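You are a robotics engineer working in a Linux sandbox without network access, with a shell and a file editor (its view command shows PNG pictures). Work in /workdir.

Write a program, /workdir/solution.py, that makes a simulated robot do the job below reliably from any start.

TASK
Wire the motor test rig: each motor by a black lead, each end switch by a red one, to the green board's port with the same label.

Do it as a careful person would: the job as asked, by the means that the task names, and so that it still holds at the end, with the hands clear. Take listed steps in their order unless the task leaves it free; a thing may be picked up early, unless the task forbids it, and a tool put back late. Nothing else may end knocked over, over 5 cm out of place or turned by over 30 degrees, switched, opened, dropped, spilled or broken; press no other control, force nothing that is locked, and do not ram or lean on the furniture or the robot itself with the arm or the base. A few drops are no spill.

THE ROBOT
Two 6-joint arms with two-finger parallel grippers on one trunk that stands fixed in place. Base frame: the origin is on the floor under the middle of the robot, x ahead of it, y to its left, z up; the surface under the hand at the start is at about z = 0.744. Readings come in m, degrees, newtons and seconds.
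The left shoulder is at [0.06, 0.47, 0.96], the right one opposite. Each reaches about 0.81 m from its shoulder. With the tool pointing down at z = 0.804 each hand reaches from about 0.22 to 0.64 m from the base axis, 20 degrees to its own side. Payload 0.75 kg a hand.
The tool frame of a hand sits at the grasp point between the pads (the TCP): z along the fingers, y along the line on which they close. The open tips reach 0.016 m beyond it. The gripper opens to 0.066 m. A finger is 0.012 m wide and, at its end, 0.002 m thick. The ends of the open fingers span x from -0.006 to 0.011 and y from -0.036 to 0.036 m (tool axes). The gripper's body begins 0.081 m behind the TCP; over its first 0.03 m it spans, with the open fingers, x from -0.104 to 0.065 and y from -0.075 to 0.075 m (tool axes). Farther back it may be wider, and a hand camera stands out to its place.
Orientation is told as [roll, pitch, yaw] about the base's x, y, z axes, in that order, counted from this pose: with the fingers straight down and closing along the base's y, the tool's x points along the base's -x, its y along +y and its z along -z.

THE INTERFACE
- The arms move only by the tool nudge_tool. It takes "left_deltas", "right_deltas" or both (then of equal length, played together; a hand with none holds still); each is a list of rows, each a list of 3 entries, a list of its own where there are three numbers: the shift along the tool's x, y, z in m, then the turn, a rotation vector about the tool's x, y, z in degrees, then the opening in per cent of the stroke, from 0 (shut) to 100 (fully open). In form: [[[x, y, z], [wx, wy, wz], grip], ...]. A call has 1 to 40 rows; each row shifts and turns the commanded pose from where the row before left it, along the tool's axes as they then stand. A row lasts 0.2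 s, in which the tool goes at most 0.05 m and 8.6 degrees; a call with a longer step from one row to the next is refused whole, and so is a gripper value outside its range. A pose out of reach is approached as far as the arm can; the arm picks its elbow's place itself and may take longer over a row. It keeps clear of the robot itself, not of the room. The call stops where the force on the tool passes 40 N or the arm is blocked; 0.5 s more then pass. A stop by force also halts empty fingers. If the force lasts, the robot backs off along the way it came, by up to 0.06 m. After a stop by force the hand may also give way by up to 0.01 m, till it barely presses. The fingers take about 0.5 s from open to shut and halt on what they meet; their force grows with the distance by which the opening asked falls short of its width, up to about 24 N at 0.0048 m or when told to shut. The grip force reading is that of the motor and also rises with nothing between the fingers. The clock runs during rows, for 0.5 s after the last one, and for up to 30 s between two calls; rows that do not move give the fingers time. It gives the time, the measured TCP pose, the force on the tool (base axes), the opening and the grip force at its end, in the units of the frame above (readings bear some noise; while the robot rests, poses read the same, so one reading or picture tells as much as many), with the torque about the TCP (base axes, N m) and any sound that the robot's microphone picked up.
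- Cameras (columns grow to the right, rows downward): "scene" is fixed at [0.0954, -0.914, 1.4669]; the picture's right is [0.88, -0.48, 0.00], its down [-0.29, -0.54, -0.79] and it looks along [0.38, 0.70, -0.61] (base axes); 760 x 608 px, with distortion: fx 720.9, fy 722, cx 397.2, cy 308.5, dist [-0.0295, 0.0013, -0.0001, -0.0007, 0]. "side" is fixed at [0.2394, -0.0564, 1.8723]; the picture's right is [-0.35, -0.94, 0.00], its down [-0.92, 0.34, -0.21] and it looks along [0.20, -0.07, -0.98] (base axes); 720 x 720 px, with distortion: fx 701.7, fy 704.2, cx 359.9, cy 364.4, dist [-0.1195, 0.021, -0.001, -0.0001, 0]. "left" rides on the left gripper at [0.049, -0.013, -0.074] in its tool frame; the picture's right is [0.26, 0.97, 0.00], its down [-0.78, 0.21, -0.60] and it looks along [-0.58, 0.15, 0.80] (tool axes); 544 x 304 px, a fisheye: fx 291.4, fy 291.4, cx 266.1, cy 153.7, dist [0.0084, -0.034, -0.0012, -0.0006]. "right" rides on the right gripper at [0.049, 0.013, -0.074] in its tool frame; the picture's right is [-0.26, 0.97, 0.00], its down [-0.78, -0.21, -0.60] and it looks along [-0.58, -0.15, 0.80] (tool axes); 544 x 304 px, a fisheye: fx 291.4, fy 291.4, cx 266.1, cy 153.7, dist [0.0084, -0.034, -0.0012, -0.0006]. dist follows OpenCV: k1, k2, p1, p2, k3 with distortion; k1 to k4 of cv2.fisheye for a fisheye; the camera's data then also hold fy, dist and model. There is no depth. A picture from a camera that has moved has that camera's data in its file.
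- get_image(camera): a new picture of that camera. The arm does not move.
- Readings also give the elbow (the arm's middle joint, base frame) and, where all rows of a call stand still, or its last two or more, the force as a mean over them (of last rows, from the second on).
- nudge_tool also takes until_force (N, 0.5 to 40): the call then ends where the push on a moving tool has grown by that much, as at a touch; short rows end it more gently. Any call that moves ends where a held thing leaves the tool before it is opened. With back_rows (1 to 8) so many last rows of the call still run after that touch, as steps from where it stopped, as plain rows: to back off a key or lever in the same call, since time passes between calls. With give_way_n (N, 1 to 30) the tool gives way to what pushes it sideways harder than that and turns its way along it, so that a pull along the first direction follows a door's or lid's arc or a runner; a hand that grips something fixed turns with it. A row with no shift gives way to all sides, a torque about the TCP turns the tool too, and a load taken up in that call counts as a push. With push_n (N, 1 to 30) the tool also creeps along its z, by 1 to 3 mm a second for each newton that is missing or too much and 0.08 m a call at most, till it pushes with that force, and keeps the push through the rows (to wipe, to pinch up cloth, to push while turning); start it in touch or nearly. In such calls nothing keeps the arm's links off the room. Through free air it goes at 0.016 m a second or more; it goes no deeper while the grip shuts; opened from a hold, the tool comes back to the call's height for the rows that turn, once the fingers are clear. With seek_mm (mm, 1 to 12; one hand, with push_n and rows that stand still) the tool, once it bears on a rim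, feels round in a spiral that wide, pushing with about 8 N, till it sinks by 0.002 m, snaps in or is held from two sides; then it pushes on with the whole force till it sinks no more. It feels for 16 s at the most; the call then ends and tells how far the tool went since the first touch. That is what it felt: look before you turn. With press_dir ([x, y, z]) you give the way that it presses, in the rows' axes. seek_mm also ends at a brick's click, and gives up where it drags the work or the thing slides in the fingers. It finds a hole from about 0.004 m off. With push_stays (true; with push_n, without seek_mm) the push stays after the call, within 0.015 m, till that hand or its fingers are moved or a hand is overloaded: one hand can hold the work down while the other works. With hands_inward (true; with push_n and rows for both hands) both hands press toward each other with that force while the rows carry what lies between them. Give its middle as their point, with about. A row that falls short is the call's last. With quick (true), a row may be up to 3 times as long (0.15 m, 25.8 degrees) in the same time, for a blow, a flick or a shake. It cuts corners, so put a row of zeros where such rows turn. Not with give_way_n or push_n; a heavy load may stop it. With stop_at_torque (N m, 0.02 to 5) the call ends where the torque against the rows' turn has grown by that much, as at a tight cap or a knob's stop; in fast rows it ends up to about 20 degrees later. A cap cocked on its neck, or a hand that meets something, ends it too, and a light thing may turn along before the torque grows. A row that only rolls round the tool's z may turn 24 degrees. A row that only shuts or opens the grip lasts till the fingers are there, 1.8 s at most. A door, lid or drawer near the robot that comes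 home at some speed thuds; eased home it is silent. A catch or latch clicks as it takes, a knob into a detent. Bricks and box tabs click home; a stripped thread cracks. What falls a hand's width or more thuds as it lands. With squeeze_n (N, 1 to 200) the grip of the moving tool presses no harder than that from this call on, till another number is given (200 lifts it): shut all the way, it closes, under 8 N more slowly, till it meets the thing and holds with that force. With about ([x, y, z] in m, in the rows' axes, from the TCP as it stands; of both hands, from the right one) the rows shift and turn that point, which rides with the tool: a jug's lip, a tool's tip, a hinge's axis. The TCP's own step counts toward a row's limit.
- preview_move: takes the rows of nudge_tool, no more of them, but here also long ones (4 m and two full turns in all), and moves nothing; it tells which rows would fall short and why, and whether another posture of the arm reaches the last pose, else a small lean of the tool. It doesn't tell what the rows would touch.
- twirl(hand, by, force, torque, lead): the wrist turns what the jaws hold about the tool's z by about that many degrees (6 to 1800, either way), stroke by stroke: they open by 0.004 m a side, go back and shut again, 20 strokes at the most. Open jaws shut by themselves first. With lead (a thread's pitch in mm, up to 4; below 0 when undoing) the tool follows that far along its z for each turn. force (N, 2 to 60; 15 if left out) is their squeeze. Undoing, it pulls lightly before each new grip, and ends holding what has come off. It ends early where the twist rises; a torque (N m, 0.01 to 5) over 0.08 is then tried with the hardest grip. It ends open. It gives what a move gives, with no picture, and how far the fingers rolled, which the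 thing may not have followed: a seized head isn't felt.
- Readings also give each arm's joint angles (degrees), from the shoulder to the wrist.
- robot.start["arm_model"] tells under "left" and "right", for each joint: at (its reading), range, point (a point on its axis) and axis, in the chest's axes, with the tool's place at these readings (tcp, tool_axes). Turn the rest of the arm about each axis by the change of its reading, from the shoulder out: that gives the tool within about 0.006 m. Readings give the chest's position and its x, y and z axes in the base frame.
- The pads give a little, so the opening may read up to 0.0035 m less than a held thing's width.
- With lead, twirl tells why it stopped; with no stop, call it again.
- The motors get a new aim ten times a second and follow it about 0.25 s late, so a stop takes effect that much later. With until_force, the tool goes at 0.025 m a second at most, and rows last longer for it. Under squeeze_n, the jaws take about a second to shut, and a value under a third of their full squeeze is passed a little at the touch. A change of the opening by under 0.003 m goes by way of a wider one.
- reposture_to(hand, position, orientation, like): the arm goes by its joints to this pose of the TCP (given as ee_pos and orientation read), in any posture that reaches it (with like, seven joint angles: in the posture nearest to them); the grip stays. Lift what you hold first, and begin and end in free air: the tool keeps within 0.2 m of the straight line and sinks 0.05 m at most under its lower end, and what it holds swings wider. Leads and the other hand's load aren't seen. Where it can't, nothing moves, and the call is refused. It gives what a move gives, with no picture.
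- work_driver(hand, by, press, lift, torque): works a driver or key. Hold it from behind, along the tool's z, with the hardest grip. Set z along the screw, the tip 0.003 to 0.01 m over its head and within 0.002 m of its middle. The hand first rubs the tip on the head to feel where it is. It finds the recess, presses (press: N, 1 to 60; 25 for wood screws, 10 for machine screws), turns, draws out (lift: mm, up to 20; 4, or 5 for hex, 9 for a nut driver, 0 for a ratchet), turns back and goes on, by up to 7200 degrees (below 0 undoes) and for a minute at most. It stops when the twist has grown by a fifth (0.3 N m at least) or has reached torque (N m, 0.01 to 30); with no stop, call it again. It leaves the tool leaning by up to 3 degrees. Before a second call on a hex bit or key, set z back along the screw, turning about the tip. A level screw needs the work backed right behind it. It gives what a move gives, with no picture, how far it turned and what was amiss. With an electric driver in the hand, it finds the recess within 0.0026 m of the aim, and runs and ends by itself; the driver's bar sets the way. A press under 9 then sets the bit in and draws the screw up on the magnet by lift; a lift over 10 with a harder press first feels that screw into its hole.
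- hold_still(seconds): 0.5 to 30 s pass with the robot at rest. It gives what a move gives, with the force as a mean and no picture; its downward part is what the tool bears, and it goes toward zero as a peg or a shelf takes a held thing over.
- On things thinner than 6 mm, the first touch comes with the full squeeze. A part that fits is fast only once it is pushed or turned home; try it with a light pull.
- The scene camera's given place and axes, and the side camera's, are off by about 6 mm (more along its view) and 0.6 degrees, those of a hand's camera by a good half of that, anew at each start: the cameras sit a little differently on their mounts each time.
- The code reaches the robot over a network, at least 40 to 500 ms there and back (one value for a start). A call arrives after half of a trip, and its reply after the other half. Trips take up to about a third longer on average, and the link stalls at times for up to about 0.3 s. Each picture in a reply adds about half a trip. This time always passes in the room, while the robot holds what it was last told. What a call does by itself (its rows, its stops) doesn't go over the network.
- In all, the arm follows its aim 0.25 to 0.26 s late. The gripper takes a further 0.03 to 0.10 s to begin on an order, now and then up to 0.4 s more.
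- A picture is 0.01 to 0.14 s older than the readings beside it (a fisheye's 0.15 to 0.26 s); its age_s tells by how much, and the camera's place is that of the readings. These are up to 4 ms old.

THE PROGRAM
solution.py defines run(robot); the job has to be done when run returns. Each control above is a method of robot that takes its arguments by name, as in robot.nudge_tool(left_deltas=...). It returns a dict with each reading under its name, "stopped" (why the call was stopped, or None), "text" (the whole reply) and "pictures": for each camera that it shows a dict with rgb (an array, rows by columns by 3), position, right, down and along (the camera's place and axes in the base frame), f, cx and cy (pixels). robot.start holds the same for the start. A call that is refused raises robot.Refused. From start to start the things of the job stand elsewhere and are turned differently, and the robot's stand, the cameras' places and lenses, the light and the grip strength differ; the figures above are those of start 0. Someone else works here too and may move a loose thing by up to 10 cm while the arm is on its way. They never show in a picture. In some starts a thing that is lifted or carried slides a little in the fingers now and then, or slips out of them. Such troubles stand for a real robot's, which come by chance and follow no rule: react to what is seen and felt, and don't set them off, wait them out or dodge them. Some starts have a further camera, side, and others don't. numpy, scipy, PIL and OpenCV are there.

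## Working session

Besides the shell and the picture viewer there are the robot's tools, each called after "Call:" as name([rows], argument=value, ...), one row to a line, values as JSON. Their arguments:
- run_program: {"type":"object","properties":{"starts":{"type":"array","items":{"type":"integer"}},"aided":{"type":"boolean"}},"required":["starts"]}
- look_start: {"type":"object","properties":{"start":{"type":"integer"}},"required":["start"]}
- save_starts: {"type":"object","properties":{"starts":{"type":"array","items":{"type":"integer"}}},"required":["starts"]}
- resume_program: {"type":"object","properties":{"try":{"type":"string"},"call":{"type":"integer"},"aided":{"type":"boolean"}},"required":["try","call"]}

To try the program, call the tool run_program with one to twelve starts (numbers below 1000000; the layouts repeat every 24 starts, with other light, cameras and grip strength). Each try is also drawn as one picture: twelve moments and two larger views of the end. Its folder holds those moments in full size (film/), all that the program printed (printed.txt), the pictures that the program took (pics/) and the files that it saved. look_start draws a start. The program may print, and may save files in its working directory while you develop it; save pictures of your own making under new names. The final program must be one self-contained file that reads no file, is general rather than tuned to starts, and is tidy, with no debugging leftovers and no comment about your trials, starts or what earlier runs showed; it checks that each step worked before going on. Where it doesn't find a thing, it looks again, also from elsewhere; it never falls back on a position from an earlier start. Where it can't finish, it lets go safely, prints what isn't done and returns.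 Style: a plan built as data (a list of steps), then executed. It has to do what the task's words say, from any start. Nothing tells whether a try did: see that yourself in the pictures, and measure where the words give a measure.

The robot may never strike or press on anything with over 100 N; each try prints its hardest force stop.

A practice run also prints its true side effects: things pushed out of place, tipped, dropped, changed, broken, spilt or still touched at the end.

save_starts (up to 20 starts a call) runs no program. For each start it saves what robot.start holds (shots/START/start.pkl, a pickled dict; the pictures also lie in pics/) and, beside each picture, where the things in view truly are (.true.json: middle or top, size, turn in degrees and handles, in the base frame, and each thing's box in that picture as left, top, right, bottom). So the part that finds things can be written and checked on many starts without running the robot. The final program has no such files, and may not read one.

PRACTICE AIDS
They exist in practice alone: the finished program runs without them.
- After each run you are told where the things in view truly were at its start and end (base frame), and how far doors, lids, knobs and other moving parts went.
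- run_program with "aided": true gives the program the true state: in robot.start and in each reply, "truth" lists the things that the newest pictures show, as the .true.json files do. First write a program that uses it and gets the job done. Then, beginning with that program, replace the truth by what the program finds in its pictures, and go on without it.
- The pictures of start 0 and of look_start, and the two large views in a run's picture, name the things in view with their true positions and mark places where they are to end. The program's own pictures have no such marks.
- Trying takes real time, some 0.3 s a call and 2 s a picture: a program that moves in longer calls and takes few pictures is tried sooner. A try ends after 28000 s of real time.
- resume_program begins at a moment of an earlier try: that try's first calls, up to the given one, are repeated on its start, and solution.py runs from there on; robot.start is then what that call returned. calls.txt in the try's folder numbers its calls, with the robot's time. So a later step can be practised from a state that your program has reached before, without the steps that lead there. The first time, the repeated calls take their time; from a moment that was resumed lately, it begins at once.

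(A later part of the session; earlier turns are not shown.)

```bash
cd /workdir; cat parts/p3_arm.py; cat parts/p6_room.py
```

```text
# ---------------------------------------------------------------- arms
SIDES = ("left", "right")
SHOULDERS = {"left": np.array([0.06, 0.47, 0.96]), "right": np.array([0.06, -0.47, 0.96])}
UPPER, FORE, HAND, LONGEST = 0.3059, 0.3, 0.2, 0.592
FLANGE = np.array([[0, 0, 1.0], [0, 1, 0], [-1, 0, 0]])
PINCH = np.array([0.004, 0.0, 0.016])
STROKE = 0.066

def joints_of(side, pose):
    w = pose.p - HAND * pose.R[:, 2] - SHOULDERS[side]
    d, azimuth = np.linalg.norm(w), np.degrees(np.arctan2(w[1], w[0]))
    rise = np.degrees(np.arcsin(w[2] / d))
    upper = rise + np.degrees(np.arccos(np.clip((UPPER ** 2 + d * d - FORE ** 2) / (2 * UPPER * d), -1, 1)))
    fore = rise - np.degrees(np.arccos(np.clip((FORE ** 2 + d * d - UPPER ** 2) / (2 * FORE * d), -1, 1)))
    M = (about(2, azimuth) @ about(1, -fore)).T @ pose.R @ FLANGE.T
    wrist = np.degrees([np.arctan2(M[1, 0], -M[2, 0]), np.arccos(np.clip(M[0, 0], -1, 1)), np.arctan2(M[0, 1], M[0, 2])])
    return np.r_[azimuth, -upper, upper - fore, wrist]

def pose_of(side, q):
    A = about(2, q[0]) @ about(1, q[1])
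    B = A @ about(1, q[2])
    R = B @ about(0, q[3]) @ about(1, q[4]) @ about(0, q[5]) @ FLANGE
    return Pose(R, SHOULDERS[side] + UPPER * A[:, 0] + FORE * B[:, 0] + HAND * R[:, 2])

def stretch(side, pose):
    return float(np.linalg.norm(pose.p - HAND * pose.R[:, 2] - SHOULDERS[side]))

def yaw_of(side, pose):
    """The hand's yaw, counted along the way that the wrist's range lets it turn from 0."""
    q = joints_of(side, pose)
    rough = q[0] - q[5] - q[3] * math.cos(math.radians(q[4]))
    return rough + wrapped(math.degrees(math.atan2(-pose.R[0, 1], pose.R[1, 1])) - rough)

def drawn_in(side, aim):
    """The aim, moved towards the shoulder where the arm would have to stretch too far."""
    wrist = aim.p - HAND * aim.R[:, 2] - SHOULDERS[side]
    return aim.shifted(-unit(wrist) * max(np.linalg.norm(wrist) - LONGEST, 0))

@functools.lru_cache(64)
def arm_errors(side, *e):
    base = Pose().turned(about(0, e[6]) @ about(1, e[7]), SHOULDERS[side]).shifted(e[8:11])
    return base, np.array(e[:6]), Pose().turned(turn(np.radians(e[11:])), PINCH)

def finger_edges(opening):
    y, dark = opening / 2, -unit([1, 1, 1])
    one = np.vstack([edge((-0.0006, y, 0.016), (-0.0188, y + 0.005, -0.034), (0, -1, 0), dark, 25, 0.02),
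                     edge((-0.0006, y, 0.016), (0.0089, y, 0.016), (0, -1, 0), dark, 8),
                     edge((0.0089, y + 0.0033, 0.016), (0.0169, y + 0.0204, -0.024), (0.7, 0.7, 0), dark, 25, 0.02)])
    return np.vstack([one, one * ([1, -1, 1] * 3 + [1, 1, 1])])

FINGER_PARTS = [np.array(part) / 1000 for part in (
    [(-0.6, 0, 16), (8.9, 0, 16), (8.9, 3.3, 16), (-0.6, 3.3, 16), (-24, 6.5, -48), (22, 6.5, -48), (22, 30, -48), (-24, 30, -48)],
    [(x, y, z) for x, z in ((22, -40), (29, -46), (30, -56), (10, -62)) for y in (5, 33)],
    [(x, y, z) for x in (-30, 20) for y in (7, 45) for z in (-55, -62)])]


class Calibration:
    """A Kalman filter over the rig's place and the errors of both arms, fed by pictures of the rig.

    Each arm has six joint offsets, a tilt and a shift of its base, and a turn of its hand."""
    ARM = np.r_[0.7, 0.8, 0.8, 2.2, 2.2, 2.5, 0.7, 0.7, 0.002, 0.002, 0.002, 0.3, 0.3, 0.3]
    SLOTS = {"left": slice(3, 17), "right": slice(17, 31)}

    def __init__(self, x, y, yaw):
        self.scale = np.r_[0.012, 0.012, 1.0, self.ARM, self.ARM]
        self.x, self.P = np.r_[x, y, yaw, np.zeros(28)], np.diag(self.scale ** 2)

    def rig(self, x=None):
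        x = self.x if x is None else x
        return Pose(about(2, x[2]), (x[0], x[1], TABLE_Z))

    def true(self, side, read, x=None):
        base, offsets, hand = arm_errors(side, *(self.x if x is None else x)[self.SLOTS[side]])
        return base @ pose_of(side, joints_of(side, read) + offsets) @ hand

    def joints(self, side, true):
        base, offsets, hand = arm_errors(side, *self.x[self.SLOTS[side]])
        return joints_of(side, base.inv @ true @ hand.inv) - offsets

    def reaches(self, side, pose, twist=75):
        """Whether the arm takes this pose with elbow and wrist bent and the forearm twisted by no more than so much."""
        if not 0.15 < stretch(side, pose) < 0.603:
            return False
        q = self.joints(side, pose)
        return q[2] > 27 and abs(q[3]) < twist and 11 < q[4] < 120 and abs(q[5]) < 166

    def observe(self, side, read, view, learn=True):
        """Fits the rig in a hand's picture; gives the fit, or None where the rig isn't made out."""
        rig, centre, J = self.rig(), view.tool(PINCH), np.zeros((6, len(self.x)))
        for i in np.r_[0:3, self.SLOTS[side]]:
            x = self.x + 0.01 * self.scale[i] * np.eye(len(self.x))[i]
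            change = view.tool @ self.true(side, read, x).inv @ self.rig(x) @ rig.inv
            J[:, i] = np.r_[change(centre) - centre, rotvec(change.R)] / (0.01 * self.scale[i])
        S = J @ self.P @ J.T + spread(0.0008, 0.25)
        unsure = np.sqrt(np.trace(S[:3, :3])) > 0.005
        guesses = [np.zeros(6)] + (list(np.random.default_rng(0).normal(size=(12, 6)) @ np.linalg.cholesky(S).T) if unsure else [])
        best = None
        for guess in guesses:
            fit = Fit([view], rig_model, rig, S, (20, 14, 10, 8, 5, 3, 2, 2) if unsure else (8, 6, 4, 3, 2, 2), centre, guess)
            best = fit if best is None or fit.count > best.count else best
            if best.share > 0.85:
                break
        if best.share < 0.55 or best.count < (150 if unsure else 25) or best.strain > 60:
            return None
        if learn:
            gain = self.P @ J.T @ np.linalg.inv(S)
            self.x, self.P = self.x + gain @ best.moved, self.P - gain @ (S - best.covariance) @ gain.T
        return best


class Arm:
    """One arm with its camera. Poses are true ones; only aim and read are in the motors' terms."""
    SLACK = np.array([[0.25, -0.35, -0.1, 0.05, 0.15, 0.15], [-0.2, -1.1, -0.7, -0.3, -0.15, -0.15]])

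    def __init__(self, robot, side, calibration):
        self.robot, self.side, self.calibration, self.heard = robot, side, calibration, ""
        self.note(robot.start)
        self.aim, self.adrift, self.hindrance, self.grip, self.slack = self.read, True, None, 100.0, self.SLACK.copy()
        s = 1 if side == "right" else -1
        u, _, v = np.linalg.svd(np.array([[-0.2553 * s, -0.777, -0.5755], [0.9669, -0.205 * s, -0.152 * s], [0, -0.595, 0.8036]]))
        self.told_mount = self.mount = Pose(u @ v, (0.049, 0.013 * s, -0.074))

    def note(self, reply):
        self.reply, self.heard = reply, self.heard + str(reply.get("heard") or "")
        R = Rotation.from_euler("xyz", reply[self.side + "_orientation"], degrees=True).as_matrix() @ DOWN
        self.read = Pose(R, reply[self.side + "_ee_pos"])
        self.opening, self.force = reply[self.side + "_opening"], np.array(reply[self.side + "_wrist_force"])

    @property
    def pose(self):
        return self.calibration.true(self.side, self.read)

    @property
    def goal(self):
        return self.calibration.true(self.side, self.aim)

    def look(self, learn=True):
        """A picture, placed by the rig where that shows."""
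        view = View(self.robot.get_image(camera=self.side)["pictures"][self.side])
        self.read = view.pose @ self.told_mount.inv
        view.pose, view.fingers = self.mount, np.zeros(view.blocked.shape, np.uint8)
        for s in (1, -1):
            for part in FINGER_PARTS:
                P = (part + [0, self.opening / 2, 0]) * [1, s, 1]
                P = np.vstack([(P[:, None] * k + P * (1 - k)).reshape(-1, 3) for k in (0.25, 0.5)])
                cv2.fillConvexPoly(view.fingers, cv2.convexHull(np.round(view.project(P)).astype(np.int32)), 1)
        view.blocked = np.maximum(view.rim, cv2.dilate(view.fingers, np.ones((5, 5))))
        view.tool = self.pose
        view.pose = view.tool @ self.mount
        view.rig = self.calibration.observe(self.side, self.read, view, learn)
        if view.rig:
            view.tool = self.calibration.rig() @ view.rig.pose.inv @ view.tool
            view.pose = view.tool @ self.mount
        return view

    def find_mount(self, picture):
        """Finds the camera's place on the hand from the open fingers."""
        view, edges = View(picture), finger_edges(self.opening)
        view.pose = self.told_mount
        fit = Fit([view], lambda eye: edges, Pose(), spread(0.003, 0.25), (20, 20, 14, 10, 8, 5, 3, 2, 2), view.pose.p)
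        if fit.share > 0.75:
            self.mount = fit.pose.inv @ view.pose
        return fit

    def send(self, aims, **options):
        """Plays one row for each aim; tells whether the arm has followed them."""
        for i in range(0, len(aims), 40):
            poses = [self.aim] + aims[i:i + 40]
            steps = [a.inv @ b for a, b in zip(poses, poses[1:])]
            rows = [[s.p.round(7).tolist(), np.degrees(rotvec(s.R)).round(5).tolist(), self.grip] for s in steps]
            self.note(self.robot.nudge_tool(**{self.side + "_deltas": rows}, **options))
            lag = poses[-1].inv @ self.read
            short = np.linalg.norm(lag.p) > 0.03 or np.linalg.norm(rotvec(lag.R)) > 0.18
            self.aim, self.hindrance = poses[-1], self.reply["stopped"] or short and "the arm falls short"
            if self.hindrance or "push_n" in options:
                self.aim, self.adrift = self.read, True
                return not self.hindrance
        return True

    def anchor(self):
        """After a push or a stop the motors' aim is unknown: sets it anew, in free air."""
        for _ in range(4):
            if not self.adrift:
                return
            aim = drawn_in(self.side, pose_of(self.side, joints_of(self.side, self.read) + self.SLACK.mean(0)))
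            try:
                self.note(self.robot.reposture_to(
                    hand=self.side, position=aim.p.tolist(), like=self.reply[self.side + "_joint angles"],
                    orientation=Rotation.from_matrix(aim.R @ DOWN).as_euler("xyz", degrees=True).tolist()))
                self.aim, self.adrift = aim, False
            except self.robot.Refused:
                self.shift(0.02 * UP + 0.01 * unit(SHOULDERS[self.side] - self.read.p))

    def between(self, a, b, count):
        """Poses from a to b along a straight line, the wrist rolling within its range."""
        shares = np.arange(1, count + 1) / count
        poses = [Pose(a.R @ turn(s * rotvec(a.R.T @ b.R)), a.p + s * (b.p - a.p)) for s in shares]
        first, last = joints_of(self.side, a)[5], joints_of(self.side, b)[5]
        if abs(last - first) > 60:
            swing = unit(cross(a.R[:, 2], b.R[:, 2])) * np.radians(angle(a.R[:, 2], b.R[:, 2]))
            for i, s in enumerate(shares):
                pose = Pose(turn(s * swing) @ a.R, poses[i].p)
                poses[i] = Pose(pose.R @ about(2, first + s * (last - first) - joints_of(self.side, pose)[5]), pose.p)
        return poses

    def path(self, aims, step, sweep, rest=0):
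        """The rows' aims from the first of these through the others, none longer or turning farther than so much."""
        path = aims[:1]
        for aim in aims[1:]:
            aim = drawn_in(self.side, aim)
            count = max(1, int(np.ceil(np.linalg.norm(aim.p - path[-1].p) / step)))
            while True:
                poses = [drawn_in(self.side, pose) for pose in self.between(path[-1], aim, count)]
                steps = [a.inv @ b for a, b in zip(path[-1:] + poses, poses)]
                excess = max(max(np.degrees(np.linalg.norm(rotvec(s.R))) / sweep, np.linalg.norm(s.p) / 0.048) for s in steps)
                if excess <= 1 or count > 120:
                    break
                count = max(count + 1, int(count * excess))
            path += poses
        return path[1:] + path[-1:] * rest

    def drive(self, aims, step=0.04, sweep=8.0, rest=0, gap=None, **options):
        if gap is not None:
            self.grip = float(np.clip(100 * gap / STROKE, 0, 100))
        return self.send(self.path([self.aim] + aims, step, sweep, rest), **options)

    def go(self, *goals, **options):
        lead = self.SLACK.mean(0)
        return self.drive([pose_of(self.side, self.calibration.joints(self.side, goal) + lead) for goal in goals], **options)

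    def shift(self, *shifts, **options):
        """Moves the aim by these steps in the base's axes."""
        return self.drive([self.aim.shifted(s) for s in np.cumsum(shifts, 0)], **options)

    def settle(self, goal, within=0.0015, tries=4, point=PINCH, step=0.012):
        """Brings the hand to the goal, aiming each joint past it by its friction."""
        want = self.calibration.joints(self.side, goal)
        for _ in range(tries):
            now = joints_of(self.side, self.read)
            way = np.where(np.abs(want - now) > 0.09, np.sign(want - now), 0)
            lead = np.where(way == 0, self.slack.mean(0), np.where(way > 0, *self.slack))
            aim = np.where(way == 0, now, want) + lead
            taut = self.path([self.aim, pose_of(self.side, now + lead)], 0.02, 6)
            if not self.send(taut + self.path([taut[-1], pose_of(self.side, aim)], step, 4, rest=1)):
                return False
            reached = joints_of(self.side, self.read)
            stuck = (reached - now) * way < 0.05
            for row, sign in enumerate((1, -1)):
                self.slack[row] += (way == sign) * np.where(stuck, 0.25 * sign, 0.7 * (aim - reached - self.slack[row]))
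            self.slack = np.clip(self.slack, self.SLACK - [[0.5], [1.2]], self.SLACK + [[1.0], [0.5]])
            if np.all(np.abs(self.pose(point) - goal(point)) < within):
                break
        return True
# ---------------------------------------------------------------- room for the hands
HAND_BOXES = [(-0.104, -0.03, 0.033, -0.16, -0.081), (-0.035, 0.03, 0.075, -0.111, -0.081),
              (0.03, 0.065, 0.026, -0.111, -0.06), (-0.04, 0.04, 0.04, -0.24, -0.111)]
HAND_POINTS = np.array([(x, y, z) for x0, x1, half, z0, z1 in HAND_BOXES for z in np.linspace(z0, z1, 9 if x0 > 0 else 2)
                        for x in np.linspace(x0, x1, 5) for y in np.linspace(-half, half, int(half / 0.009) + 1)])
FINGER_POINTS = np.vstack([FINGER_PARTS[0][:4] * (1 - s) + FINGER_PARTS[0][4:] * s for s in (0, 0.05, 0.1, 0.17, 0.25, 0.35, 0.5, 0.7, 1)]
                          + FINGER_PARTS[1:])
PLATFORM_X, PLATFORM_Z = 0.175, 0.83


def finger_points(gap):
    one = FINGER_POINTS + [0, gap / 2, 0]
    return np.vstack([one, one * [1, -1, 1]])


def spans(link, y, margin):
    """Whether the lead between these two ports passes that y of the rig."""
    ys = PORTS[list(link), 1]
    return (y > ys.min() - margin) & (y < ys.max() + margin)


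def dome(link, grid):
    """The heights within which the lead between two ports stands, whichever way it leans."""
    a, b = PORTS[list(link)] + BODY * UP
    share = (grid - a)[..., :2] @ (b - a)[:2] / np.sum((b - a)[:2] ** 2)
    chord = a + share[..., None] * (b - a)
    inside = 0.08 ** 2 * (1 - ((share - 0.5) / 0.6) ** 2) - np.sum((grid - chord)[..., :2] ** 2, -1)
    return np.where(inside > 0, chord[..., 2] + np.sqrt(np.abs(inside)), 0)


class Grasp:
    """A way to take a plug. A straight one holds it fit for plugging in; any other serves to move it."""
    def __init__(self, lean, twist, roll, spare, straight, back_to_front=False):
        self.swing, self.twist, self.spare, self.straight = 90 + lean, twist, spare, straight
        self.R = lying(0).T @ about(0, roll) @ tool(twist + (0 if back_to_front else 180), lean)
        self.pinch = np.array([-0.0015, 0, -0.014 + lean * 0.00005 if straight else -0.0105])
        self.cost = abs(roll) / 8 + (0.014 - spare) * 150 + (abs(lean + 27) / 14 + abs(twist) / 7 if straight else abs(lean) / 40 + abs(twist) / 20)

    def pose(self, plug):
        return plug.pose @ Pose(self.R, self.pinch - self.R @ PINCH)

    def gap(self, plug):
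        return SHAPES[plug.wide, False].width + self.spare + 0.02 * abs(math.sin(math.radians(self.twist)))


STRAIGHT_GRASPS = sorted((Grasp(lean, twist, roll, spare, True) for lean in (-35, -31, -27, -22, -16, -9, -2) for twist in (-20, -10, 0, 10, 20)
                          for roll in (-14, -7, 0, 7, 14) for spare in (0.014, 0.008)), key=lambda grasp: grasp.cost)
PLAIN_GRASPS = [Grasp(lean, 0, roll, 0.014, True) for lean, roll in ((-27, 0), (-27, 10), (-27, -10), (-12, 0), (-12, 10), (-12, -10))]
MOVING_GRASPS = sorted((Grasp(lean, twist, roll, spare, False, back) for lean in (-33, -20, 0, 20, 36) for twist in (-48, -35, -20, 0, 20, 35, 48)
                        for roll in (-28, -14, 0, 14, 28) for spare in (0.014, 0.008) for back in (False, True)), key=lambda grasp: grasp.cost)


class Room:
    """What the hands must keep clear of: the wall, the rig with its wiring, and the loose leads."""
    CELL, CORNER = 0.002, np.array([-0.16, -0.44])

    def __init__(self, calibration, wall, filled=(), arches=(), plugs=()):
        self.rig, self.reaches, self.wall, self.plugs = calibration.rig(), calibration.reaches, wall, plugs
        self.pluggers = {}
        grid = plane_grid(self.CORNER[0], -self.CORNER[0], self.CORNER[1], -self.CORNER[1], 0, self.CELL)
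        hard, soft = floor_height(grid).astype(np.float32), np.zeros(grid.shape[:2], np.float32)
        for port in filled:
            x, y = np.moveaxis(np.abs(grid[..., :2] - PORTS[port, :2]), -1, 0)
            hard[(x < 0.007) & (y < 0.01)] = PORTS[port, 2] + BODY + 0.006
            soft = np.maximum(soft, ((x < 0.11) & (y < 0.14) & (grid[..., 0] > -0.07)) * np.float32(PORTS[port, 2] + 0.07))
        self.wiring = np.max([np.zeros_like(soft)] + [dome(link, grid) for link in arches], 0).astype(np.float32)
        grow = lambda heights, cells: cv2.dilate(heights, cv2.getStructuringElement(cv2.MORPH_ELLIPSE, (2 * cells + 1,) * 2))
        self.near, self.far = grow(hard, 1), np.maximum(grow(hard, 4), THICK)
        self.aloft = np.maximum(grow(np.maximum(np.maximum(hard, self.wiring) + 0.01, soft), 9), 0.022)

    def clearance(self, points, heights):
        """The least height of the points above a map."""
        P = self.rig.inv(points)
        i, j = np.clip((P[:, :2] - self.CORNER) / self.CELL + 0.5, 0, np.array(heights.shape) - 1).astype(int).T
        return float(np.min(P[:, 2] - heights[i, j]))

    def off_wall(self, pose):
        return self.wall - self.rig.inv(pose(np.vstack([HAND_POINTS, finger_points(0.04)])))[:, 0].max()

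    def fits(self, pose):
        points = pose(HAND_POINTS)
        return (self.off_wall(pose) > 0.007 and self.clearance(points, self.far) > 0.004
                and not np.any((points[:, 0] < PLATFORM_X + 0.005) & (points[:, 2] < PLATFORM_Z + 0.005)))

    def takes(self, side, pose):
        return self.reaches(side, pose) and self.fits(pose) and self.clearance(pose(HAND_POINTS), self.wiring) > -0.01

    def loose_points(self, but=None):
        """Points on the tops of the loose plugs and of their leads."""
        plugs = [plug for plug in self.plugs if plug is not but]
        leads = [plug.lead for plug in plugs if but is None or plug is not but.mate]
        leads = [lead[:-1] + s * np.diff(lead, axis=0) + LEAD_RADIUS * UP for lead in leads for s in (0, 0.33, 0.67)]
        return [np.vstack([np.zeros((0, 3))] + part) for part in ([plug.pose(np.vstack([plug.shape.top, plug.shape.nose])) for plug in plugs], leads)]

    @staticmethod
    def crowding(pose, gap, loose):
        """The cost of what lies under or between the fingers."""
        cost = 0.0
        for points, price in zip(loose, (7, 4)):
            x, y, z = pose.inv(points).T
            depth = PINCH[2] - z
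            outside = np.max([-depth, -0.0006 - 0.36 * depth - x, x - 0.0089 - 0.2 * depth, np.abs(y) - gap / 2 - 0.0033 - 0.43 * depth], 0)
            cost += price * np.clip(1 - outside.min(initial=1) / 0.005, 0, 1.5)
        return cost

    def grasp_pose(self, side, plug, grasp):
        """The hand's pose for that grasp, or None where it has no room or is out of reach."""
        pose = grasp.pose(plug)
        if not self.reaches(side, pose):
            return None
        lift = max(0.0005 - self.clearance(pose(finger_points(grasp.gap(plug))), self.near), 0)
        pose = pose.shifted(lift * UP)
        return pose if lift < (0.0035 if grasp.straight else 0.0055) and self.fits(pose) else None

    def best_grasp(self, side, plug, grasps, yaw=None):
        """The cheapest of the grasps, with the hand's yaw near the given one: its cost, the side and the grasp."""
        best, loose = (np.inf, None, None), self.loose_points(plug)
        for grasp in grasps if np.linalg.norm(plug.middle - SHOULDERS[side]) < 0.8 else ():
            pose = grasp.cost < best[0] and self.grasp_pose(side, plug, grasp)
            if pose and (yaw is None or abs(yaw_of(side, pose) - yaw) < 180):
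                cost = grasp.cost + self.crowding(pose, grasp.gap(plug), loose) + 200 * max(0.015 - self.off_wall(pose), 0)
                cost += 400 * (pose.p[2] - grasp.pose(plug).p[2]) + 40 * max(stretch(side, pose) - 0.565, 0)
                cost += 60 * max(-self.clearance(pose(HAND_POINTS), self.wiring), 0)
                best = cheapest([best, (cost, side, grasp)])
        return best

    def viewpoints(self, arm, point, distance):
        """Poses from which the arm's camera sees a point between its open fingers, each with its cost."""
        ray, roll = unit(np.array([-0.012, 0, 0.02]) - arm.mount.p), joints_of(arm.side, arm.read)[5]
        for yaw, lean in itertools.product(range(-180, 180, 30), (-30, -20, -10, 0, 10, 20)):
            R = tool(yaw, lean)
            pose = Pose(R, point - R @ (arm.mount.p + distance * ray))
            back = 1.2 * max(-self.clearance(pose(finger_points(STROKE)), self.aloft), 0)
            pose = pose.shifted(-back * R @ ray)
            if self.reaches(arm.side, pose) and self.fits(pose) and self.off_wall(pose) > 0.02:
                yield angle(R @ ray, -UP) / 10 + abs(joints_of(arm.side, pose)[5] - roll) / 90 + back / 0.02, pose

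    def way(self, arm, goal, load):
        """Poses that lead straight up, over all that stands between, and straight down to the goal."""
        start = arm.goal
        roll = abs(joints_of(arm.side, start)[5] - joints_of(arm.side, goal)[5])
        count = int(max(np.linalg.norm(goal.p - start.p) / 0.025, roll / 7.5, angle(start.R[:, 2], goal.R[:, 2]) / 7.5)) + 1
        poses = [start] + arm.between(start, goal, count)
        points = np.vstack([HAND_POINTS, finger_points(arm.opening), load])
        for i, pose in enumerate(poses):
            margin = min(0.025, self.off_wall(start) + 0.01 * i, self.off_wall(goal) + 0.01 * (count - i))
            poses[i] = pose.shifted(self.rig.R[:, 0] * min(self.off_wall(pose) - margin, 0))
        heights = [pose.p[2] + max(-self.clearance(pose(points), self.aloft), 0) for pose in poses]
        for i, pose in enumerate(poses):
            pose = pose.shifted((max(h - 0.012 * max(abs(i - j) - 1, 0) for j, h in enumerate(heights)) - pose.p[2]) * UP)
            for _ in range(12):
                q = joints_of(arm.side, pose)
                inward = unit((SHOULDERS[arm.side] - pose.p + HAND * pose.R[:, 2]) * [1, 1, 0])
                pose = pose.shifted(max(stretch(arm.side, pose) - LONGEST, 0) * inward + 0.008 * UP * (q[4] < 12 or abs(q[3]) > 75))
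            poses[i] = pose
        return poses + [goal]

    def eased(self, side, pose, most):
        """The pose, tilted about the pinch by up to so much till the wrist is within reach and the hand off the wall."""
        for _ in range(int(most / 3)):
            if self.off_wall(pose) < 0.02:
                outward = self.rig.R[:, 0]
            elif stretch(side, pose) > 0.578:
                outward = pose.p - SHOULDERS[side]
            else:
                break
            tilted = pose.turned(turn(math.radians(3) * unit(cross(pose.R[:, 2], outward))), pose(PINCH))
            if joints_of(side, tilted)[4] < min(joints_of(side, pose)[4], 35):
                break
            pose = tilted
        return pose.shifted(self.rig.R[:, 0] * min(self.off_wall(pose) - 0.01, 0))

    def arc(self, side, low, tail, span, spin=0.0, count=16):
        """Poses that peel a lead of this span off the table, from a low pose till it hangs above its other end."""
        poses, rise = [], TABLE_Z + span - 0.015 - low(PINCH)[2]
        for t in np.linspace(0, np.pi / 2, count + 1)[1:]:
            up, along = math.sin(t) ** 1.2, 1 - math.cos(t) ** 1.2
            pose = low.turned(about(2, spin * up ** 2), low(PINCH)).shifted(along * (tail - low(PINCH)) * [1, 1, 0] + up * rise * UP)
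            poses += [pose] + [pose.shifted(0.06 * UP)] * (len(poses) == count - 1)
        return [self.eased(side, pose, 170 * (pose(PINCH)[2] - TABLE_Z)) for pose in poses]
```

```bash
cd /workdir; cat parts/p2_models.py; cat dev.py; cat stats.py
```

```text
# ---------------------------------------------------------------- the rig
COLOURS = dict(wood=(190, 150, 90), board=(35, 90, 45), white=(215, 210, 195), red=(180, 50, 40), green=(60, 145, 65),
               blue=(55, 90, 155), yellow=(200, 150, 40), table=(115, 125, 130), dark=(40, 40, 40), grey=(120, 120, 115))
PLANK_Z, BOARD_Z = 0.009, 0.0168
BOARD_PORTS = [(-0.030, y, 0.0276) for y in (0.06, 0.02, -0.02, -0.06)] + [(0.0411, y, 0.0276) for y in (0.05, -0.05)]
PART_PORTS = [(-0.0191, y, 0.0618) for y in (0.285, 0.215, -0.215, -0.285)] + [(-0.025, y, 0.0258) for y in (0.142, -0.142)]
PORTS = np.array(BOARD_PORTS + PART_PORTS)
WIDE = np.array([1, 1, 1, 1, 0, 0] * 2, bool)
# The top edges, facing the wall, against which a held plug is set upright: a port's own, or that of the heat sink behind it.
BACKS = np.array([(0.0005, y, 0.025) if i < 4 else (x + 0.0095, y, z) for i, (x, y, z) in enumerate(PORTS)])
LABELS = np.array([(-0.053, y, BOARD_Z, 0.018, 0.030) for _, y, _ in BOARD_PORTS[:4]]
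                  + [(0.0192, y, BOARD_Z, 0.018, 0.056) for _, y, _ in BOARD_PORTS[4:]]
                  + [(-0.057, y, PLANK_Z, 0.018, 0.04 if abs(y) > 0.2 else 0.06) for _, y, _ in PART_PORTS])
LABEL_COLOURS = "red green blue yellow red green red blue green yellow green red".split()
# Boxes standing on the table: middle x, middle y, top z, size x, size y.
SOLIDS = np.array([(0, 0, PLANK_Z, 0.159, 0.659), (0, 0, BOARD_Z, 0.135, 0.19)]
                  + [(*p, 0.019, 0.022 if wide else 0.019) for p, wide in zip(PORTS, WIDE)]
                  + [(-0.007, y, 0.025, 0.015, 0.015) for _, y, _ in BOARD_PORTS[:4]]
                  + [box for _, y, _ in PART_PORTS[:4] for box in ((-0.009, y, 0.051, 0.044, 0.043), (0.014, y, 0.056, 0.004, 0.05), (0.027, y, 0.038, 0.024, 0.015))]
                  + [(0.009, y, 0.019, 0.02, 0.022) for _, y, _ in PART_PORTS[4:]])

def outline(x, y, z, a, b, inside, outside, counts):
    colour = unit(np.subtract(COLOURS[inside], COLOURS[outside]))
    corners = [np.array([x + i * a / 2, y + j * b / 2, z]) for i, j in ((1, 1), (-1, 1), (-1, -1), (1, -1))]
    return np.vstack([edge(corners[i], corners[(i + 1) % 4], out, colour, counts[i % 2])
                      for i, out in enumerate(((0, 1, 0), (-1, 0, 0), (0, -1, 0), (1, 0, 0)))])

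def rig_edges():
    parts = [outline(0, 0, PLANK_Z, 0.1588, 0.6586, "wood", "table", (16, 70)), outline(0, 0, BOARD_Z, 0.135, 0.1898, "board", "wood", (16, 24))]
    for i, (port, wide) in enumerate(zip(PORTS, WIDE)):
        parts.append(outline(*port, 0.019, 0.022 if wide else 0.019, "white", "grey", (5, 6)))
        parts.append(outline(*port, 0.0065, 0.0137 if wide else 0.0096, "dark", "white", (2, 4)))
        parts.append(outline(*LABELS[i], LABEL_COLOURS[i], "board" if i < 6 else "wood", (4, 8)))
    parts += [outline(-0.013, y, 0.011, 0.055, 0.038, "red", "wood", (10, 5)) for _, y, _ in PART_PORTS[4:]]
    return np.vstack(parts)

RIG_EDGES = rig_edges()

def unhidden(points, eye, solids=SOLIDS):
    half = np.column_stack([solids[:, 3:] / 2 - 5e-4, solids[:, 2] - 5e-4])
    middle = np.column_stack([solids[:, :2], np.zeros(len(solids))])
    d = (eye - points)[:, None] + 1e-12
    a, b = (middle - half - points[:, None]) / d, (middle + half - points[:, None]) / d
    return ~(np.maximum(a, b).min(-1) > np.maximum(np.minimum(a, b).max(-1), 0)).any(1)

def rig_heights():
    heights = np.zeros((200, 700))
    for x, y, z, a, b in SOLIDS[np.argsort(SOLIDS[:, 2])] * 1000:
        heights[round(x - a / 2) + 100:round(x + a / 2) + 100, round(y - b / 2) + 350:round(y + b / 2) + 350] = z / 1000
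    return heights

HEIGHTS = rig_heights()

def floor_height(points):
    """The height of the rig, or 0 for the table, under points in the rig's frame."""
    return HEIGHTS[np.clip(points[..., 0] * 1000 + 100, 0, 199).astype(int), np.clip(points[..., 1] * 1000 + 350, 0, 699).astype(int)]

def rig_model(eye):
    return RIG_EDGES[unhidden(RIG_EDGES[:, :3], eye)]

# ---------------------------------------------------------------- plugs
THICK, BODY, NOSE = 0.011, 0.0197, 0.0073
LEAD_RADIUS, ROUND = 0.0018, 0.001
WARM, DARKER = unit([1.0, 0.6, 0.25]), -unit([0.2, 1.0, 1.0])

class PlugShape:
    """A plug as it lies, flat or on its edge: origin at the shoulder, x up, y across, z along the nose.

    Wide plugs belong to the black leads. Called with an eye's place, it gives the edges seen from there."""
    def __init__(self, wide, on_edge):
        self.wide, self.on_edge = wide, on_edge
        sizes = np.array([(THICK, 0.017), (0.005, 0.012)] if wide else [(THICK, 0.013), (0.005, 0.0082)])
        (self.thick, self.width), self.nose_size = sizes[:, ::-1] if on_edge else sizes
        signs = np.array([(a, b, c) for a in (-1, 1) for b in (-1, 1) for c in (-1, 1)])
        self.half, self.middle = np.array([self.thick, self.width, BODY]) / 2, np.array([0, 0, -BODY / 2])
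        self.body = signs * (self.half - ROUND) + self.middle
        self.nose = np.vstack([np.column_stack([signs[::2, :2] * (self.nose_size / 2 - inset), np.full(4, z)])
                               for inset, z in ((0, 0), (0, NOSE - 0.0015), (0.001, NOSE))])
        self.points = np.vstack([self.body, self.nose])
        self.top = np.array([(self.thick / 2, y, z) for y in np.linspace(-0.4, 0.4, 4) * self.width for z in np.linspace(-0.018, -0.002, 5)])

    def __call__(self, eye):
        distance = np.linalg.norm(eye)
        step = 0.08 if distance > 0.2 else 0.025
        return self.edges(*unit(np.round(eye / distance / step)) * math.exp(round(math.log(distance) / (4 * step)) * 4 * step))

    @functools.cache
    def edges(self, *eye):
        eye = np.array(eye)
        ahead = unit(-eye)
        side = unit(cross(ahead, [0.3, 0.5, 0.8]))
        basis = np.column_stack([side, cross(ahead, side)]) * np.linalg.norm(eye)
        flat = lambda P: (P - eye) @ basis / ((P - eye) @ ahead)[..., None]
        body, nose = [V[cv2.convexHull((1000 * flat(V)).astype(np.float32), returnPoints=False)[:, 0]] for V in (self.body, self.nose)]

        def beyond(part, E):
            rim = flat(part)
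            normal = unit((np.roll(rim, -1, 0) - rim)[:, ::-1] * [1, -1])
            normal *= np.sign(np.sum(normal * (rim - rim.mean(0)), 1))[:, None]
            return E[np.sum((flat(E[:, :3])[:, None] - rim) * normal, 2).max(1) > 0.0004 + ROUND]

        out = []
        for own, other in ((body, nose), (nose, body)):
            lengths = np.linalg.norm(flat(own) - flat(np.roll(own, -1, 0)), axis=1)
            for a, b, length in zip(own, np.roll(own, -1, 0), lengths):
                if length > 0.0013:
                    outward = unit(cross(b - a, a - eye))
                    outward *= np.sign(outward @ (a - own.mean(0)))
                    colour, rim = WARM * (max(a[2], b[2]) > -BODY / 2), outward * ROUND * (own is body)
                    E = edge(a + rim, b + rim, outward, colour, int(length / 0.0012), 0.0)
                    out.append(beyond(other, E) if own is nose or eye[2] > 0 else E)
        facing = np.sign(eye - self.middle) * (np.abs(eye - self.middle) - self.half > 0.14 * np.linalg.norm(eye))
        for i, j, k in ((0, 1, 2), (0, 2, 1), (1, 2, 0)):
            if facing[i] and facing[j]:
                along = np.eye(3)[k] * self.half[k]
                corner = self.middle + (self.half - 0.3 * ROUND) * facing * (1 - np.eye(3)[k])
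                out.append(edge(corner - along, corner + along, np.eye(3)[i], np.zeros(3), int(self.half[k] / 0.0007), 0.08))
        root, near = np.array([0, 0, -BODY]), unit(eye * [1, 1, 0])
        for s in (1, -1):
            side = s * cross(near, UP)
            E = edge(root + side * LEAD_RADIUS, root + side * LEAD_RADIUS - 0.005 * UP, side, DARKER, 5)
            out.append(E if eye[2] < -BODY else beyond(body, E))
        if eye[2] < -BODY:
            out.append(edge(*(root + LEAD_RADIUS * (0.95 * near + s * 0.5 * side) for s in (1, -1)), near, DARKER, 8))
        return np.vstack(out)

SHAPES = {(wide, on_edge): PlugShape(wide, on_edge) for wide in (True, False) for on_edge in (False, True)}


def lying(heading):
    """Axes of a plug that lies flat with its nose along the heading (radians)."""
    nose = np.array([np.cos(heading), np.sin(heading), 0])
    return np.column_stack([UP, cross(nose, UP), nose])


def seek_plug(view, shape, guesses, shifts, covariance, reaches):
    """The best fit of a plug, begun from the most promising of these poses, each at its best shift."""
    found = []
    for pose in guesses:
        scores = edge_scores(view, shape, pose, shifts)
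        found.append((scores.max(), pose.shifted(shifts[scores.argmax()])))
    fits = [Fit([view], shape, pose, covariance, reaches, pose([0, 0, -0.01])) for _, pose in sorted(found, key=lambda f: -f[0])[:3]]
    return max(fits, key=lambda fit: fit.score)


def plug_in_hand(view, shape, guess, slide, swing):
    """Seeks the held plug round a guess in the tool's frame, slid and swung by up to so much."""
    view.blocked = view.rim
    steps = np.arange(-slide, slide + 1e-4, 0.0006)
    shifts = np.array([(x, 0, z) for x in steps for z in steps]) @ view.tool.R.T
    guesses = [view.tool @ guess.turned(about(1, a), PINCH) for a in np.arange(-swing, swing + 1, 4)]
    return seek_plug(view, shape, guesses, shifts, spread([0.001, 0.0004, 0.001], [1.5, 4, 1.5], view.tool.R), (3, 2, 2))


def plug_at_rest(view, shape, guess, within):
    """Seeks a lying plug round a guess: as it was thought to lie, else rolled over or tilted."""
    shifts, middle = plane_grid(-within, within, -within, within, 0, 0.0009).reshape(-1, 3), guess([0, 0, -0.01])
    other, fits = SHAPES[shape.wide, not shape.on_edge], []
    for model, doubt in ((shape, 0), (other, 0.03)):
        guesses = [guess.turned(about(2, a), middle).shifted((model.thick - shape.thick) / 2 * UP) for a in np.arange(-1, 1.1, 0.5) * within * 1300]
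        fits.append((seek_plug(view, model, guesses, shifts, spread([0.0015, 0.002, 0.002], [6, 5, 5], guess.R), (6, 4, 3, 2, 2)), doubt))
        if fits[0][0].score > 0.8:
            break
    if max(fit.score for fit, _ in fits) < 0.65:
        guesses = [guess.turned(guess.R @ about(1, a) @ about(2, b) @ guess.R.T, middle).shifted(0.00015 * max(abs(a), abs(b)) * UP)
                   for a in (-35, -18, 0, 18, 35) for b in (-25, 0, 25)]
        fits += [(seek_plug(view, model, guesses, shifts, spread(0.003, 10), (8, 6, 4, 3, 2, 2)), 0.04) for model in (shape, other)]
    return max(fits, key=lambda entry: entry[0].score - entry[1])[0]
"""dev harness: logs to log.txt, pictures with fits, state pickles for resume"""
import sys,time,pickle,os,traceback,functools
import numpy as np, cv2, core
from core import *
np.set_printoptions(precision=1,suppress=True,linewidth=220)
LOG=None; ST=dict(n=0,last=None,fits=[],depth=0,t=0,truth=None,t0=time.time())
def log(*a):
    global LOG
    if LOG is None: LOG=open('log.txt','w',buffering=1)
    print(*a,file=LOG)
def fmt(x):
    if isinstance(x,Pose): n=x.R[:,2]; return f'P{x.p*1000}b{np.degrees(np.arctan2(n[0],n[2])):.0f}'
    if isinstance(x,Plug):
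        n=x.pose.R[:,2]; return f"{'B' if x.wide else 'r'}{'e'*x.shape.on_edge}{CAL[0].rig().inv(x.middle)*1000}h{np.degrees(np.arctan2(n[1],n[0])):.0f}"
    if isinstance(x,Arm): return x.side
    if isinstance(x,(tuple,list)): return '('+','.join(fmt(y) for y in x)+')'
    if isinstance(x,float): return f'{x:.3g}'
    if isinstance(x,np.ndarray): return str(x*1000) if x.size==3 else 'arr'
    if isinstance(x,Grasp): return f'G{"s" if x.straight else "m"}{x.swing}t{x.twist}c{x.cost:.1f}'
    return str(x)
CAL=[None]; FILM=[1]; LIMIT=[4200]
class Spy:
    def __init__(s,robot): s.robot=robot; s.start=robot.start; s.Refused=robot.Refused
    def __getattr__(s,name):
        if name.startswith('__'): raise AttributeError(name)
        def f(**k):
            if time.time()-ST['t0']>LIMIT[0] and name!='get_image': raise RuntimeError('watchdog')
            r=getattr(s.robot,name)(**k); ST['n']+=1; ST['truth']=r.get('truth') or ST['truth']; ST['t']=r.get('t',ST['t'])
            if r.get('heard') or r.get('stopped'): log(f"  ! #{ST['n']} {name} heard={r.get('heard')} stopped={str(r.get('stopped')).replace('it sank and bears again, or is held from two sides; the commanded pose is now t','sank').replace('stopped in ','')[:70]}",*[v for a,v in r.items() if 'went since' in a and 'stopped' not in a])
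            if name=='nudge_tool' and ('short' in r['text'] or 'reach' in r['text']): log('  TEXT',[l for l in r['text'].split('\n') if 'short' in l or 'reach' in l])
            if name in('nudge_tool','reposture_to'):
                h=k.get('hand') or ('left' if 'left_deltas' in k else 'right')
                log(f"    #{ST['n']}",name[:3],h[0],len(k.get(h+'_deltas',[])),{a:b for a,b in k.items() if a in('push_n','squeeze_n','seek_mm')} or '',r[h+'_ee_pos'],r[h+'_orientation'],'F',r[h+'_wrist_force'],'op',r[h+'_opening'],'q',r[h+'_joint angles'][4:],'t',r['t'])
            return r
        return f
def flush():
    if ST['last']:
        n,v=ST['last']; cv2.imwrite(f'p{n:03d}.png',v.rgb[...,::-1]); im=cv2.resize(v.rgb,None,fx=2,fy=2,interpolation=cv2.INTER_CUBIC)
        for f in ST['fits']:
            for u,g,sh in zip(f.u,f.good,f.shown):
                if sh: cv2.circle(im,tuple(int(x) for x in np.round((u+.5)*2-.5)),1,(0,255,255) if g else (255,0,255),-1)
        if ST['fits']: cv2.imwrite(f'd{n:03d}.jpg',im[...,::-1])
        pickle.dump(slim(v),open(f'p{n:03d}.pkl','wb'))
    ST['last']=None; ST['fits']=[]
def slim(v): return dict(pose=v.pose,tool=v.tool,f=v.f,c=v.c,k=v.k,fingers=np.packbits(v.fingers),rig=CAL[0].rig(),truth=ST['truth'],n=v.n)
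def loadview(d,n):
    s=pickle.load(open(f'{d}/p{n:03d}.pkl','rb')); rgb=cv2.imread(f'{d}/p{n:03d}.png')[...,::-1].copy(); R=s['pose'].R
    v=View(dict(rgb=rgb,right=R[:,0],down=R[:,1],along=R[:,2],position=s['pose'].p,f=s['f'][0],fy=s['f'][1],cx=s['c'][0],cy=s['c'][1],dist=s['k'][:4],model='fisheye'))
    v.tool=s['tool']; v.fingers=np.unpackbits(s['fingers']).reshape(rgb.shape[:2]); v.blocked=np.maximum(v.rim,cv2.dilate(v.fingers,np.ones((5,5)))); v.rigpose=s['rig']; v.truth=s['truth']; v.n=n
    return v
def truth_near(p):
    c=[t for t in ST['truth'] or [] if 'plug' in t['name']]
    if not c: return ''
    t=min(c,key=lambda t:np.linalg.norm(np.array(t['centre'])-p)); return f"TRUE d{(np.array(t['centre'])-p)*1000} yaw {t['yaw']} tilt {t['tilt']}"
def held_truth(arm):
    h=ST['job'].hold
    if not h or h.arm is not arm or not ST['truth']: return ()
    P=arm.pose@h.pose; return truth_near(P([0,0,(NOSE-BODY)/2])),f'mine tilt {angle(P.R[:,2],-UP):.0f}'
def probe(job):
    side=list(job.pluggers(2))[0]; arm=job.arms[side]; at=lambda z: job.rig@Pose(tool(0,10),[-0.006,-0.02,z])@Pose(p=-PINCH)
    job.travel(arm,at(0.05),gap=0.03); arm.look(); arm.go(gap=0,rest=3); arm.settle(at(0.03),tries=2); arm.settle(at(0.0195),tries=3,step=0.003)
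    z=job.rig.inv(arm.pose(PINCH))[2]; log('PROBE z',z); arm.shift(0.04*UP)
    if z<0.0225: BACKS[:4]=PORTS[:4]+[0.0095,0,0]
def ortho(S,step=0.001,x0=-0.1,x1=0.34,y0=-0.56,y1=0.56):
    g=plane_grid(x0,x1,y0,y1,0.004,step); P=S.rig(g); im=np.zeros(g.shape,np.float32); best=np.full(g.shape[:2],9.)
    for v in S.views:
        u=v.project(P); d=np.where(v.shows(u),np.linalg.norm(P-v.pose.p,axis=-1),9); m=d<best; im[m]=v.sample(u,v.rgb.astype(np.float32))[m]; best=np.minimum(best,d)
    im=np.ascontiguousarray(im[::-1,::-1].astype(np.uint8))
    def px(Q):
        q=S.rig.inv(Q); return np.round(np.stack([(y1-q[...,1])/step,(x1-q[...,0])/step],-1)).astype(np.int32)
    for k,p in enumerate(S.plugs):
        c=(0,255,255) if p.wide else (255,255,0)
        cv2.line(im,tuple(px(p.middle)),tuple(px(p.pose([0,0,0.02]))),(0,0,255),1); cv2.putText(im,f'{k} {p.score:.2f}',tuple(px(p.middle)+[-20,-12]),0,0.4,c,1)
        for q in p.lead: cv2.circle(im,tuple(px(q)),1,tuple(int(x) for x in np.random.default_rng(min(k,S.plugs.index(p.mate)) if p.mate in S.plugs else k+50).integers(80,255,3)),-1)
    return im
def hook():
    def wrap(owner,name,after):
        f=getattr(owner,name)
        @functools.wraps(f)
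        def g(*a,**k):
            r=f(*a,**k); after(r,*a); return r
        setattr(owner,name,g)
    def looked(v,arm,*a):
        flush(); v.n=ST['n']; ST['last']=(ST['n'],v)
        log(f"    #{ST['n']} look {arm.side[0]}",v.rig and f'{v.rig.count} {v.rig.share:.2f} s{v.rig.strain:.0f} {v.rig.moved[:3]*1000}','pinch',CAL[0].rig().inv(v.tool(PINCH))*1000,*held_truth(arm))
    wrap(Arm,'look',looked)
    def inhand(f,v,shape,guess,*a):
        ST['fits'].append(f); h=v.tool.inv@f.pose; log(f"   held#{v.n} b{np.degrees(np.arctan2(h.R[0,2],h.R[2,2])):.0f} pinch{h.inv(PINCH)[::2]*1000} sc {f.score:.2f}",'EDGE'*shape.on_edge,f"(guess b{np.degrees(np.arctan2(guess.R[0,2],guess.R[2,2])):.0f} {guess.inv(PINCH)[::2]*1000})")
    wrap(core,'plug_in_hand',inhand)
    def atrest(f,v,shape,guess,*a):
        ST['fits'].append(f); log(f'   rest#{v.n} {fmt(Plug(f.pose,f.model))} tilt{f.pose.R[2,1:]*57.3} moved{(f.pose.p-guess.p)*1000} sc {f.score:.2f}')
    wrap(core,'plug_at_rest',atrest)
    def surveyed(S,job,port):
        log(f"   survey s{ST['n']:03d} views {len(S.views)} plugs {len(S.plugs)} mated {sum(p.mate is not None for p in S.plugs)} wall {S.wall:.3f} minscore {min([p.score for p in S.plugs],default=0):.2f} norig {sum(v.rig is None for v in S.views)}",[(p.tether,fmt(p)) for p in S.plugs if p.tether is not None]); cv2.imwrite(f"s{ST['n']:03d}.jpg",ortho(S)[...,::-1])
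        pickle.dump(dict(views=[v.n for v in S.views],plugs=[(p.pose,p.wide) for p in S.plugs]),open(f"s{ST['n']:03d}.pkl",'wb'))
    wrap(Job,'survey',surveyed)
    def settled(r,arm,goal,*a):
        log('     err',(arm.pose(PINCH)-goal(PINCH))*1000,'goal',CAL[0].rig().inv(goal(PINCH))*1000)
    wrap(Arm,'settle',settled)
    def went(r,arm,*goals):
        if FILM[0] and len(goals)>14 and ST.get('film') and ST['job'].hold and goals[-1].p[2]>1.05:
            ST['film']=0; cv2.imwrite(f"h{ST['n']:03d}.jpg",arm.robot.get_image(camera='scene')['pictures']['scene']['rgb'][...,::-1])
    wrap(Arm,'go',went)
    wrap(core,'break_in',lambda r,v,lead,c: log(f'   break#{v.n} at{CAL[0].rig().inv(c)[:2]*1000} from{CAL[0].rig().inv(lead[0])[:2]*1000} {r:.2f}'))
    wrap(core,'slot_lightness',lambda r,v,rig,port: r is not None and r<0.75 and log(f'   slot#{v.n} {port} {r:.2f}'))
    ml=core.match_labels
    def labels(views,rig):
        r=ml(views,rig); log('   hues',len(views),np.array([np.degrees(np.angle(label_hue(views,rig,l))) for l in LABELS]),r)
        return r or (len(views)>3 and [(10,5),(11,4),(6,0),(7,2),(8,1),(9,3)])
    core.match_labels=labels
    for name in 'advance choose pick grip set_upright press_home plug_in lay_out swing_round read_labels check_ports draw_out overlap'.split():
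        def make(name,f):
            def g(self,*a):
                if name=='advance':
                    pickle.dump({k:v for k,v in self.__dict__.items() if k not in('robot','arms')}|dict(arms={s:{k:v for k,v in x.__dict__.items() if k!='robot'} for s,x in self.arms.items()}),open(f"st{ST['n']:03d}.pkl",'wb'))
                if name not in('choose','overlap','grip'): log(f"> #{ST['n']} {name}{fmt(a[:1] if name=='plug_in' else a)}",f"t={ST['t']:.0f} real={time.time()-ST['t0']:.0f} filled={sorted(self.filled)}" if name=='advance' else '')
                if name=='lay_out': ST['film']=1
                try: r=f(self,*a)
                except Trouble as e:
                    log(f"< #{ST['n']} {name} TROUBLE {e}"); ST['troubles']=ST.get('troubles',0)+(name=='advance')
                    if ST['troubles']>=ST.get('most',99): raise RuntimeError('too many troubles')
                    raise
                if name=='overlap': r and log(f"   overlap {fmt(a[1:])} {r:.2f}")
                elif r is not None: log(f"< {name} {fmt(r)}")
                if name=='lay_out': log('   lane',self.laid and self.rig.inv(self.laid[-1][[0,-1]])[:,:2].ravel()*1000)
                if name=='set_upright': h=self.hold; log(f'   upright b{swing_of(h.pose):.0f}')
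                if name=='grip': h=self.hold; log('   grasp',h.arm.side,f'swing{swing_of(h.pose):.0f} tw{a[3]} roll{np.degrees(h.taken.R[2,1]):.0f}','op',h.arm.opening)
                if name=='check_ports': log('   filled',sorted(self.filled))
                if name=='read_labels': log('   links',self.links)
                return r
            return g
        if hasattr(Job,name): setattr(Job,name,make(name,getattr(Job,name)))
def start(robot,state=None):
    hook(); r=Spy(robot)
    if state:
        r.start=robot.hold_still(seconds=0.5); ST['n']=int(state[-7:-4])+1
    job=Job(r)
    if state:
        d=pickle.load(open(state,'rb'))
        for s,x in d.pop('arms').items(): job.arms[s].__dict__.update(x)
        job.__dict__.update(d)
    CAL[0]=job.calibration; ST['job']=job
    return job
def finish(job):
    flush()
    for c in ('scene','side'):
        try: cv2.imwrite(f'end_{c}.jpg',job.robot.get_image(camera=c)['pictures'][c]['rgb'][...,::-1])
        except Exception: pass
    print('filled',len(job.filled),f"t={ST['t']:.0f} real={time.time()-ST['t0']:.0f} cpu={time.process_time():.0f}")
def play(robot,state=None,goes=26,most=99,plan=None):
    ST['most']=most
    import threading; t=threading.Timer(LIMIT[0]+200,lambda: os._exit(3)); t.daemon=True; t.start()
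    job=start(robot,state); job.goes_left=goes; core.print=log
    try:
        if not state: job.execute(PREPARATION)
        if plan: probe(job)
        job.wanted=[]; job.execute(plan or wiring_plan(job.links))
    except Exception: log(traceback.format_exc()); print(traceback.format_exc()[-300:])
    finish(job)
import re,sys,glob,os
TR=os.environ.get('TR')
for d in sys.argv[1:]:
  for f in sorted(glob.glob(f'runs/{d}*/log.txt')):
    L=open(f).read().split('\n'); print('==',f)
    cur=''
    def pl(s):
        m=re.search(r'(\w+)\[(.*?)\]h(-?\d+)',s); v=[float(x) for x in m[2].split()]; return f'{m[1]}{v[0]:.0f},{v[1]:.0f}'+(f',z{v[2]:.0f}' if v[2]>8 else '')+f'h{m[3]}'
    for l in L:
        if l.startswith('> ') and 'advance(' in l:
            if cur: print(cur)
            m=re.search(r'#(\d+) advance\((\d+)',l); cur=f'#{m[1]} P{m[2]}:'
        elif l.startswith('   survey'):
            m=re.search(r'(s\d+) views (\d+) plugs (\d+) mated (\d+)',l); cur+=f' {m[1]} v{m[2]} n{m[3]}/{m[4]}'
        elif l.startswith('< choose'):
            cur+=('' if l.endswith('None)') else ' TOP')
        elif l.startswith('> ') and 'pick(' in l:
            cur+=' pick '+pl(l)+l.split(',')[-1].split(')')[0]
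        elif l.startswith('   grasp'): cur+=' '+l.split()[1][0].upper()+l.split()[2][5:]
        elif l.startswith('   held#'):
            m=re.search(r'b(-?\d+) pinch\[(.*?)\] sc (\S+)',l); v=[float(x) for x in m[2].split()]; cur+=f' {m[1]}/{-v[1]:.0f}/{m[3][2:]}'
        elif l.startswith('> ') and 'set_upright(' in l: cur+=' UP'+l.split(',')[1].split(')')[0]
        elif l.startswith('   upright'): cur+='>'+l.split(' b')[1]
        elif 'TRUE' in l and 'look' in l and TR: cur+=' T'+l.split('TRUE d')[1].split('yaw')[0].replace(' ',',').replace(',,',',').replace('[,','[')+l.split(' tilt ')[1].split()[0]+'/'+l.split()[-1]
        elif l.startswith('   overlap'): cur+=' ov'+l.split()[-1]
        elif l.startswith('   lane'): cur+=' LAY'+','.join(str(round(float(x))) for x in re.findall(r'-?[\d.]+',l))
        elif l.startswith('  TEXT'): cur+=' SHORT'
        elif l.startswith('> ') and 'swing_round(' in l: cur+=' SWING'
        elif l.startswith('> ') and 'draw_out(' in l: cur+=' DRAW'
        elif l.startswith('   filled'): cur+=' CHECK'+l.split('filled')[1].replace(' ','')
        elif l.startswith('  !'):
            m=re.search(r'#(\d+) \S+ heard=(.*) stopped=(.*)',l); w=re.search(r'\[(.*)\]',m[3])
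            cur+=' '+(m[2].upper()+'#'+m[1] if m[2] not in('None','snap') else 'snap' if m[2]=='snap' else 'MISS' if w else 'STOP#'+m[1]+':'+m[3][:40])+(str([round(float(x)*1000) for x in w[1].split(',')]).replace(' ','') if w else '')
        elif 'TROUBLE' in l and ('advance' in l): cur+=' !'+l.split('TROUBLE')[1]
    print(cur)
```

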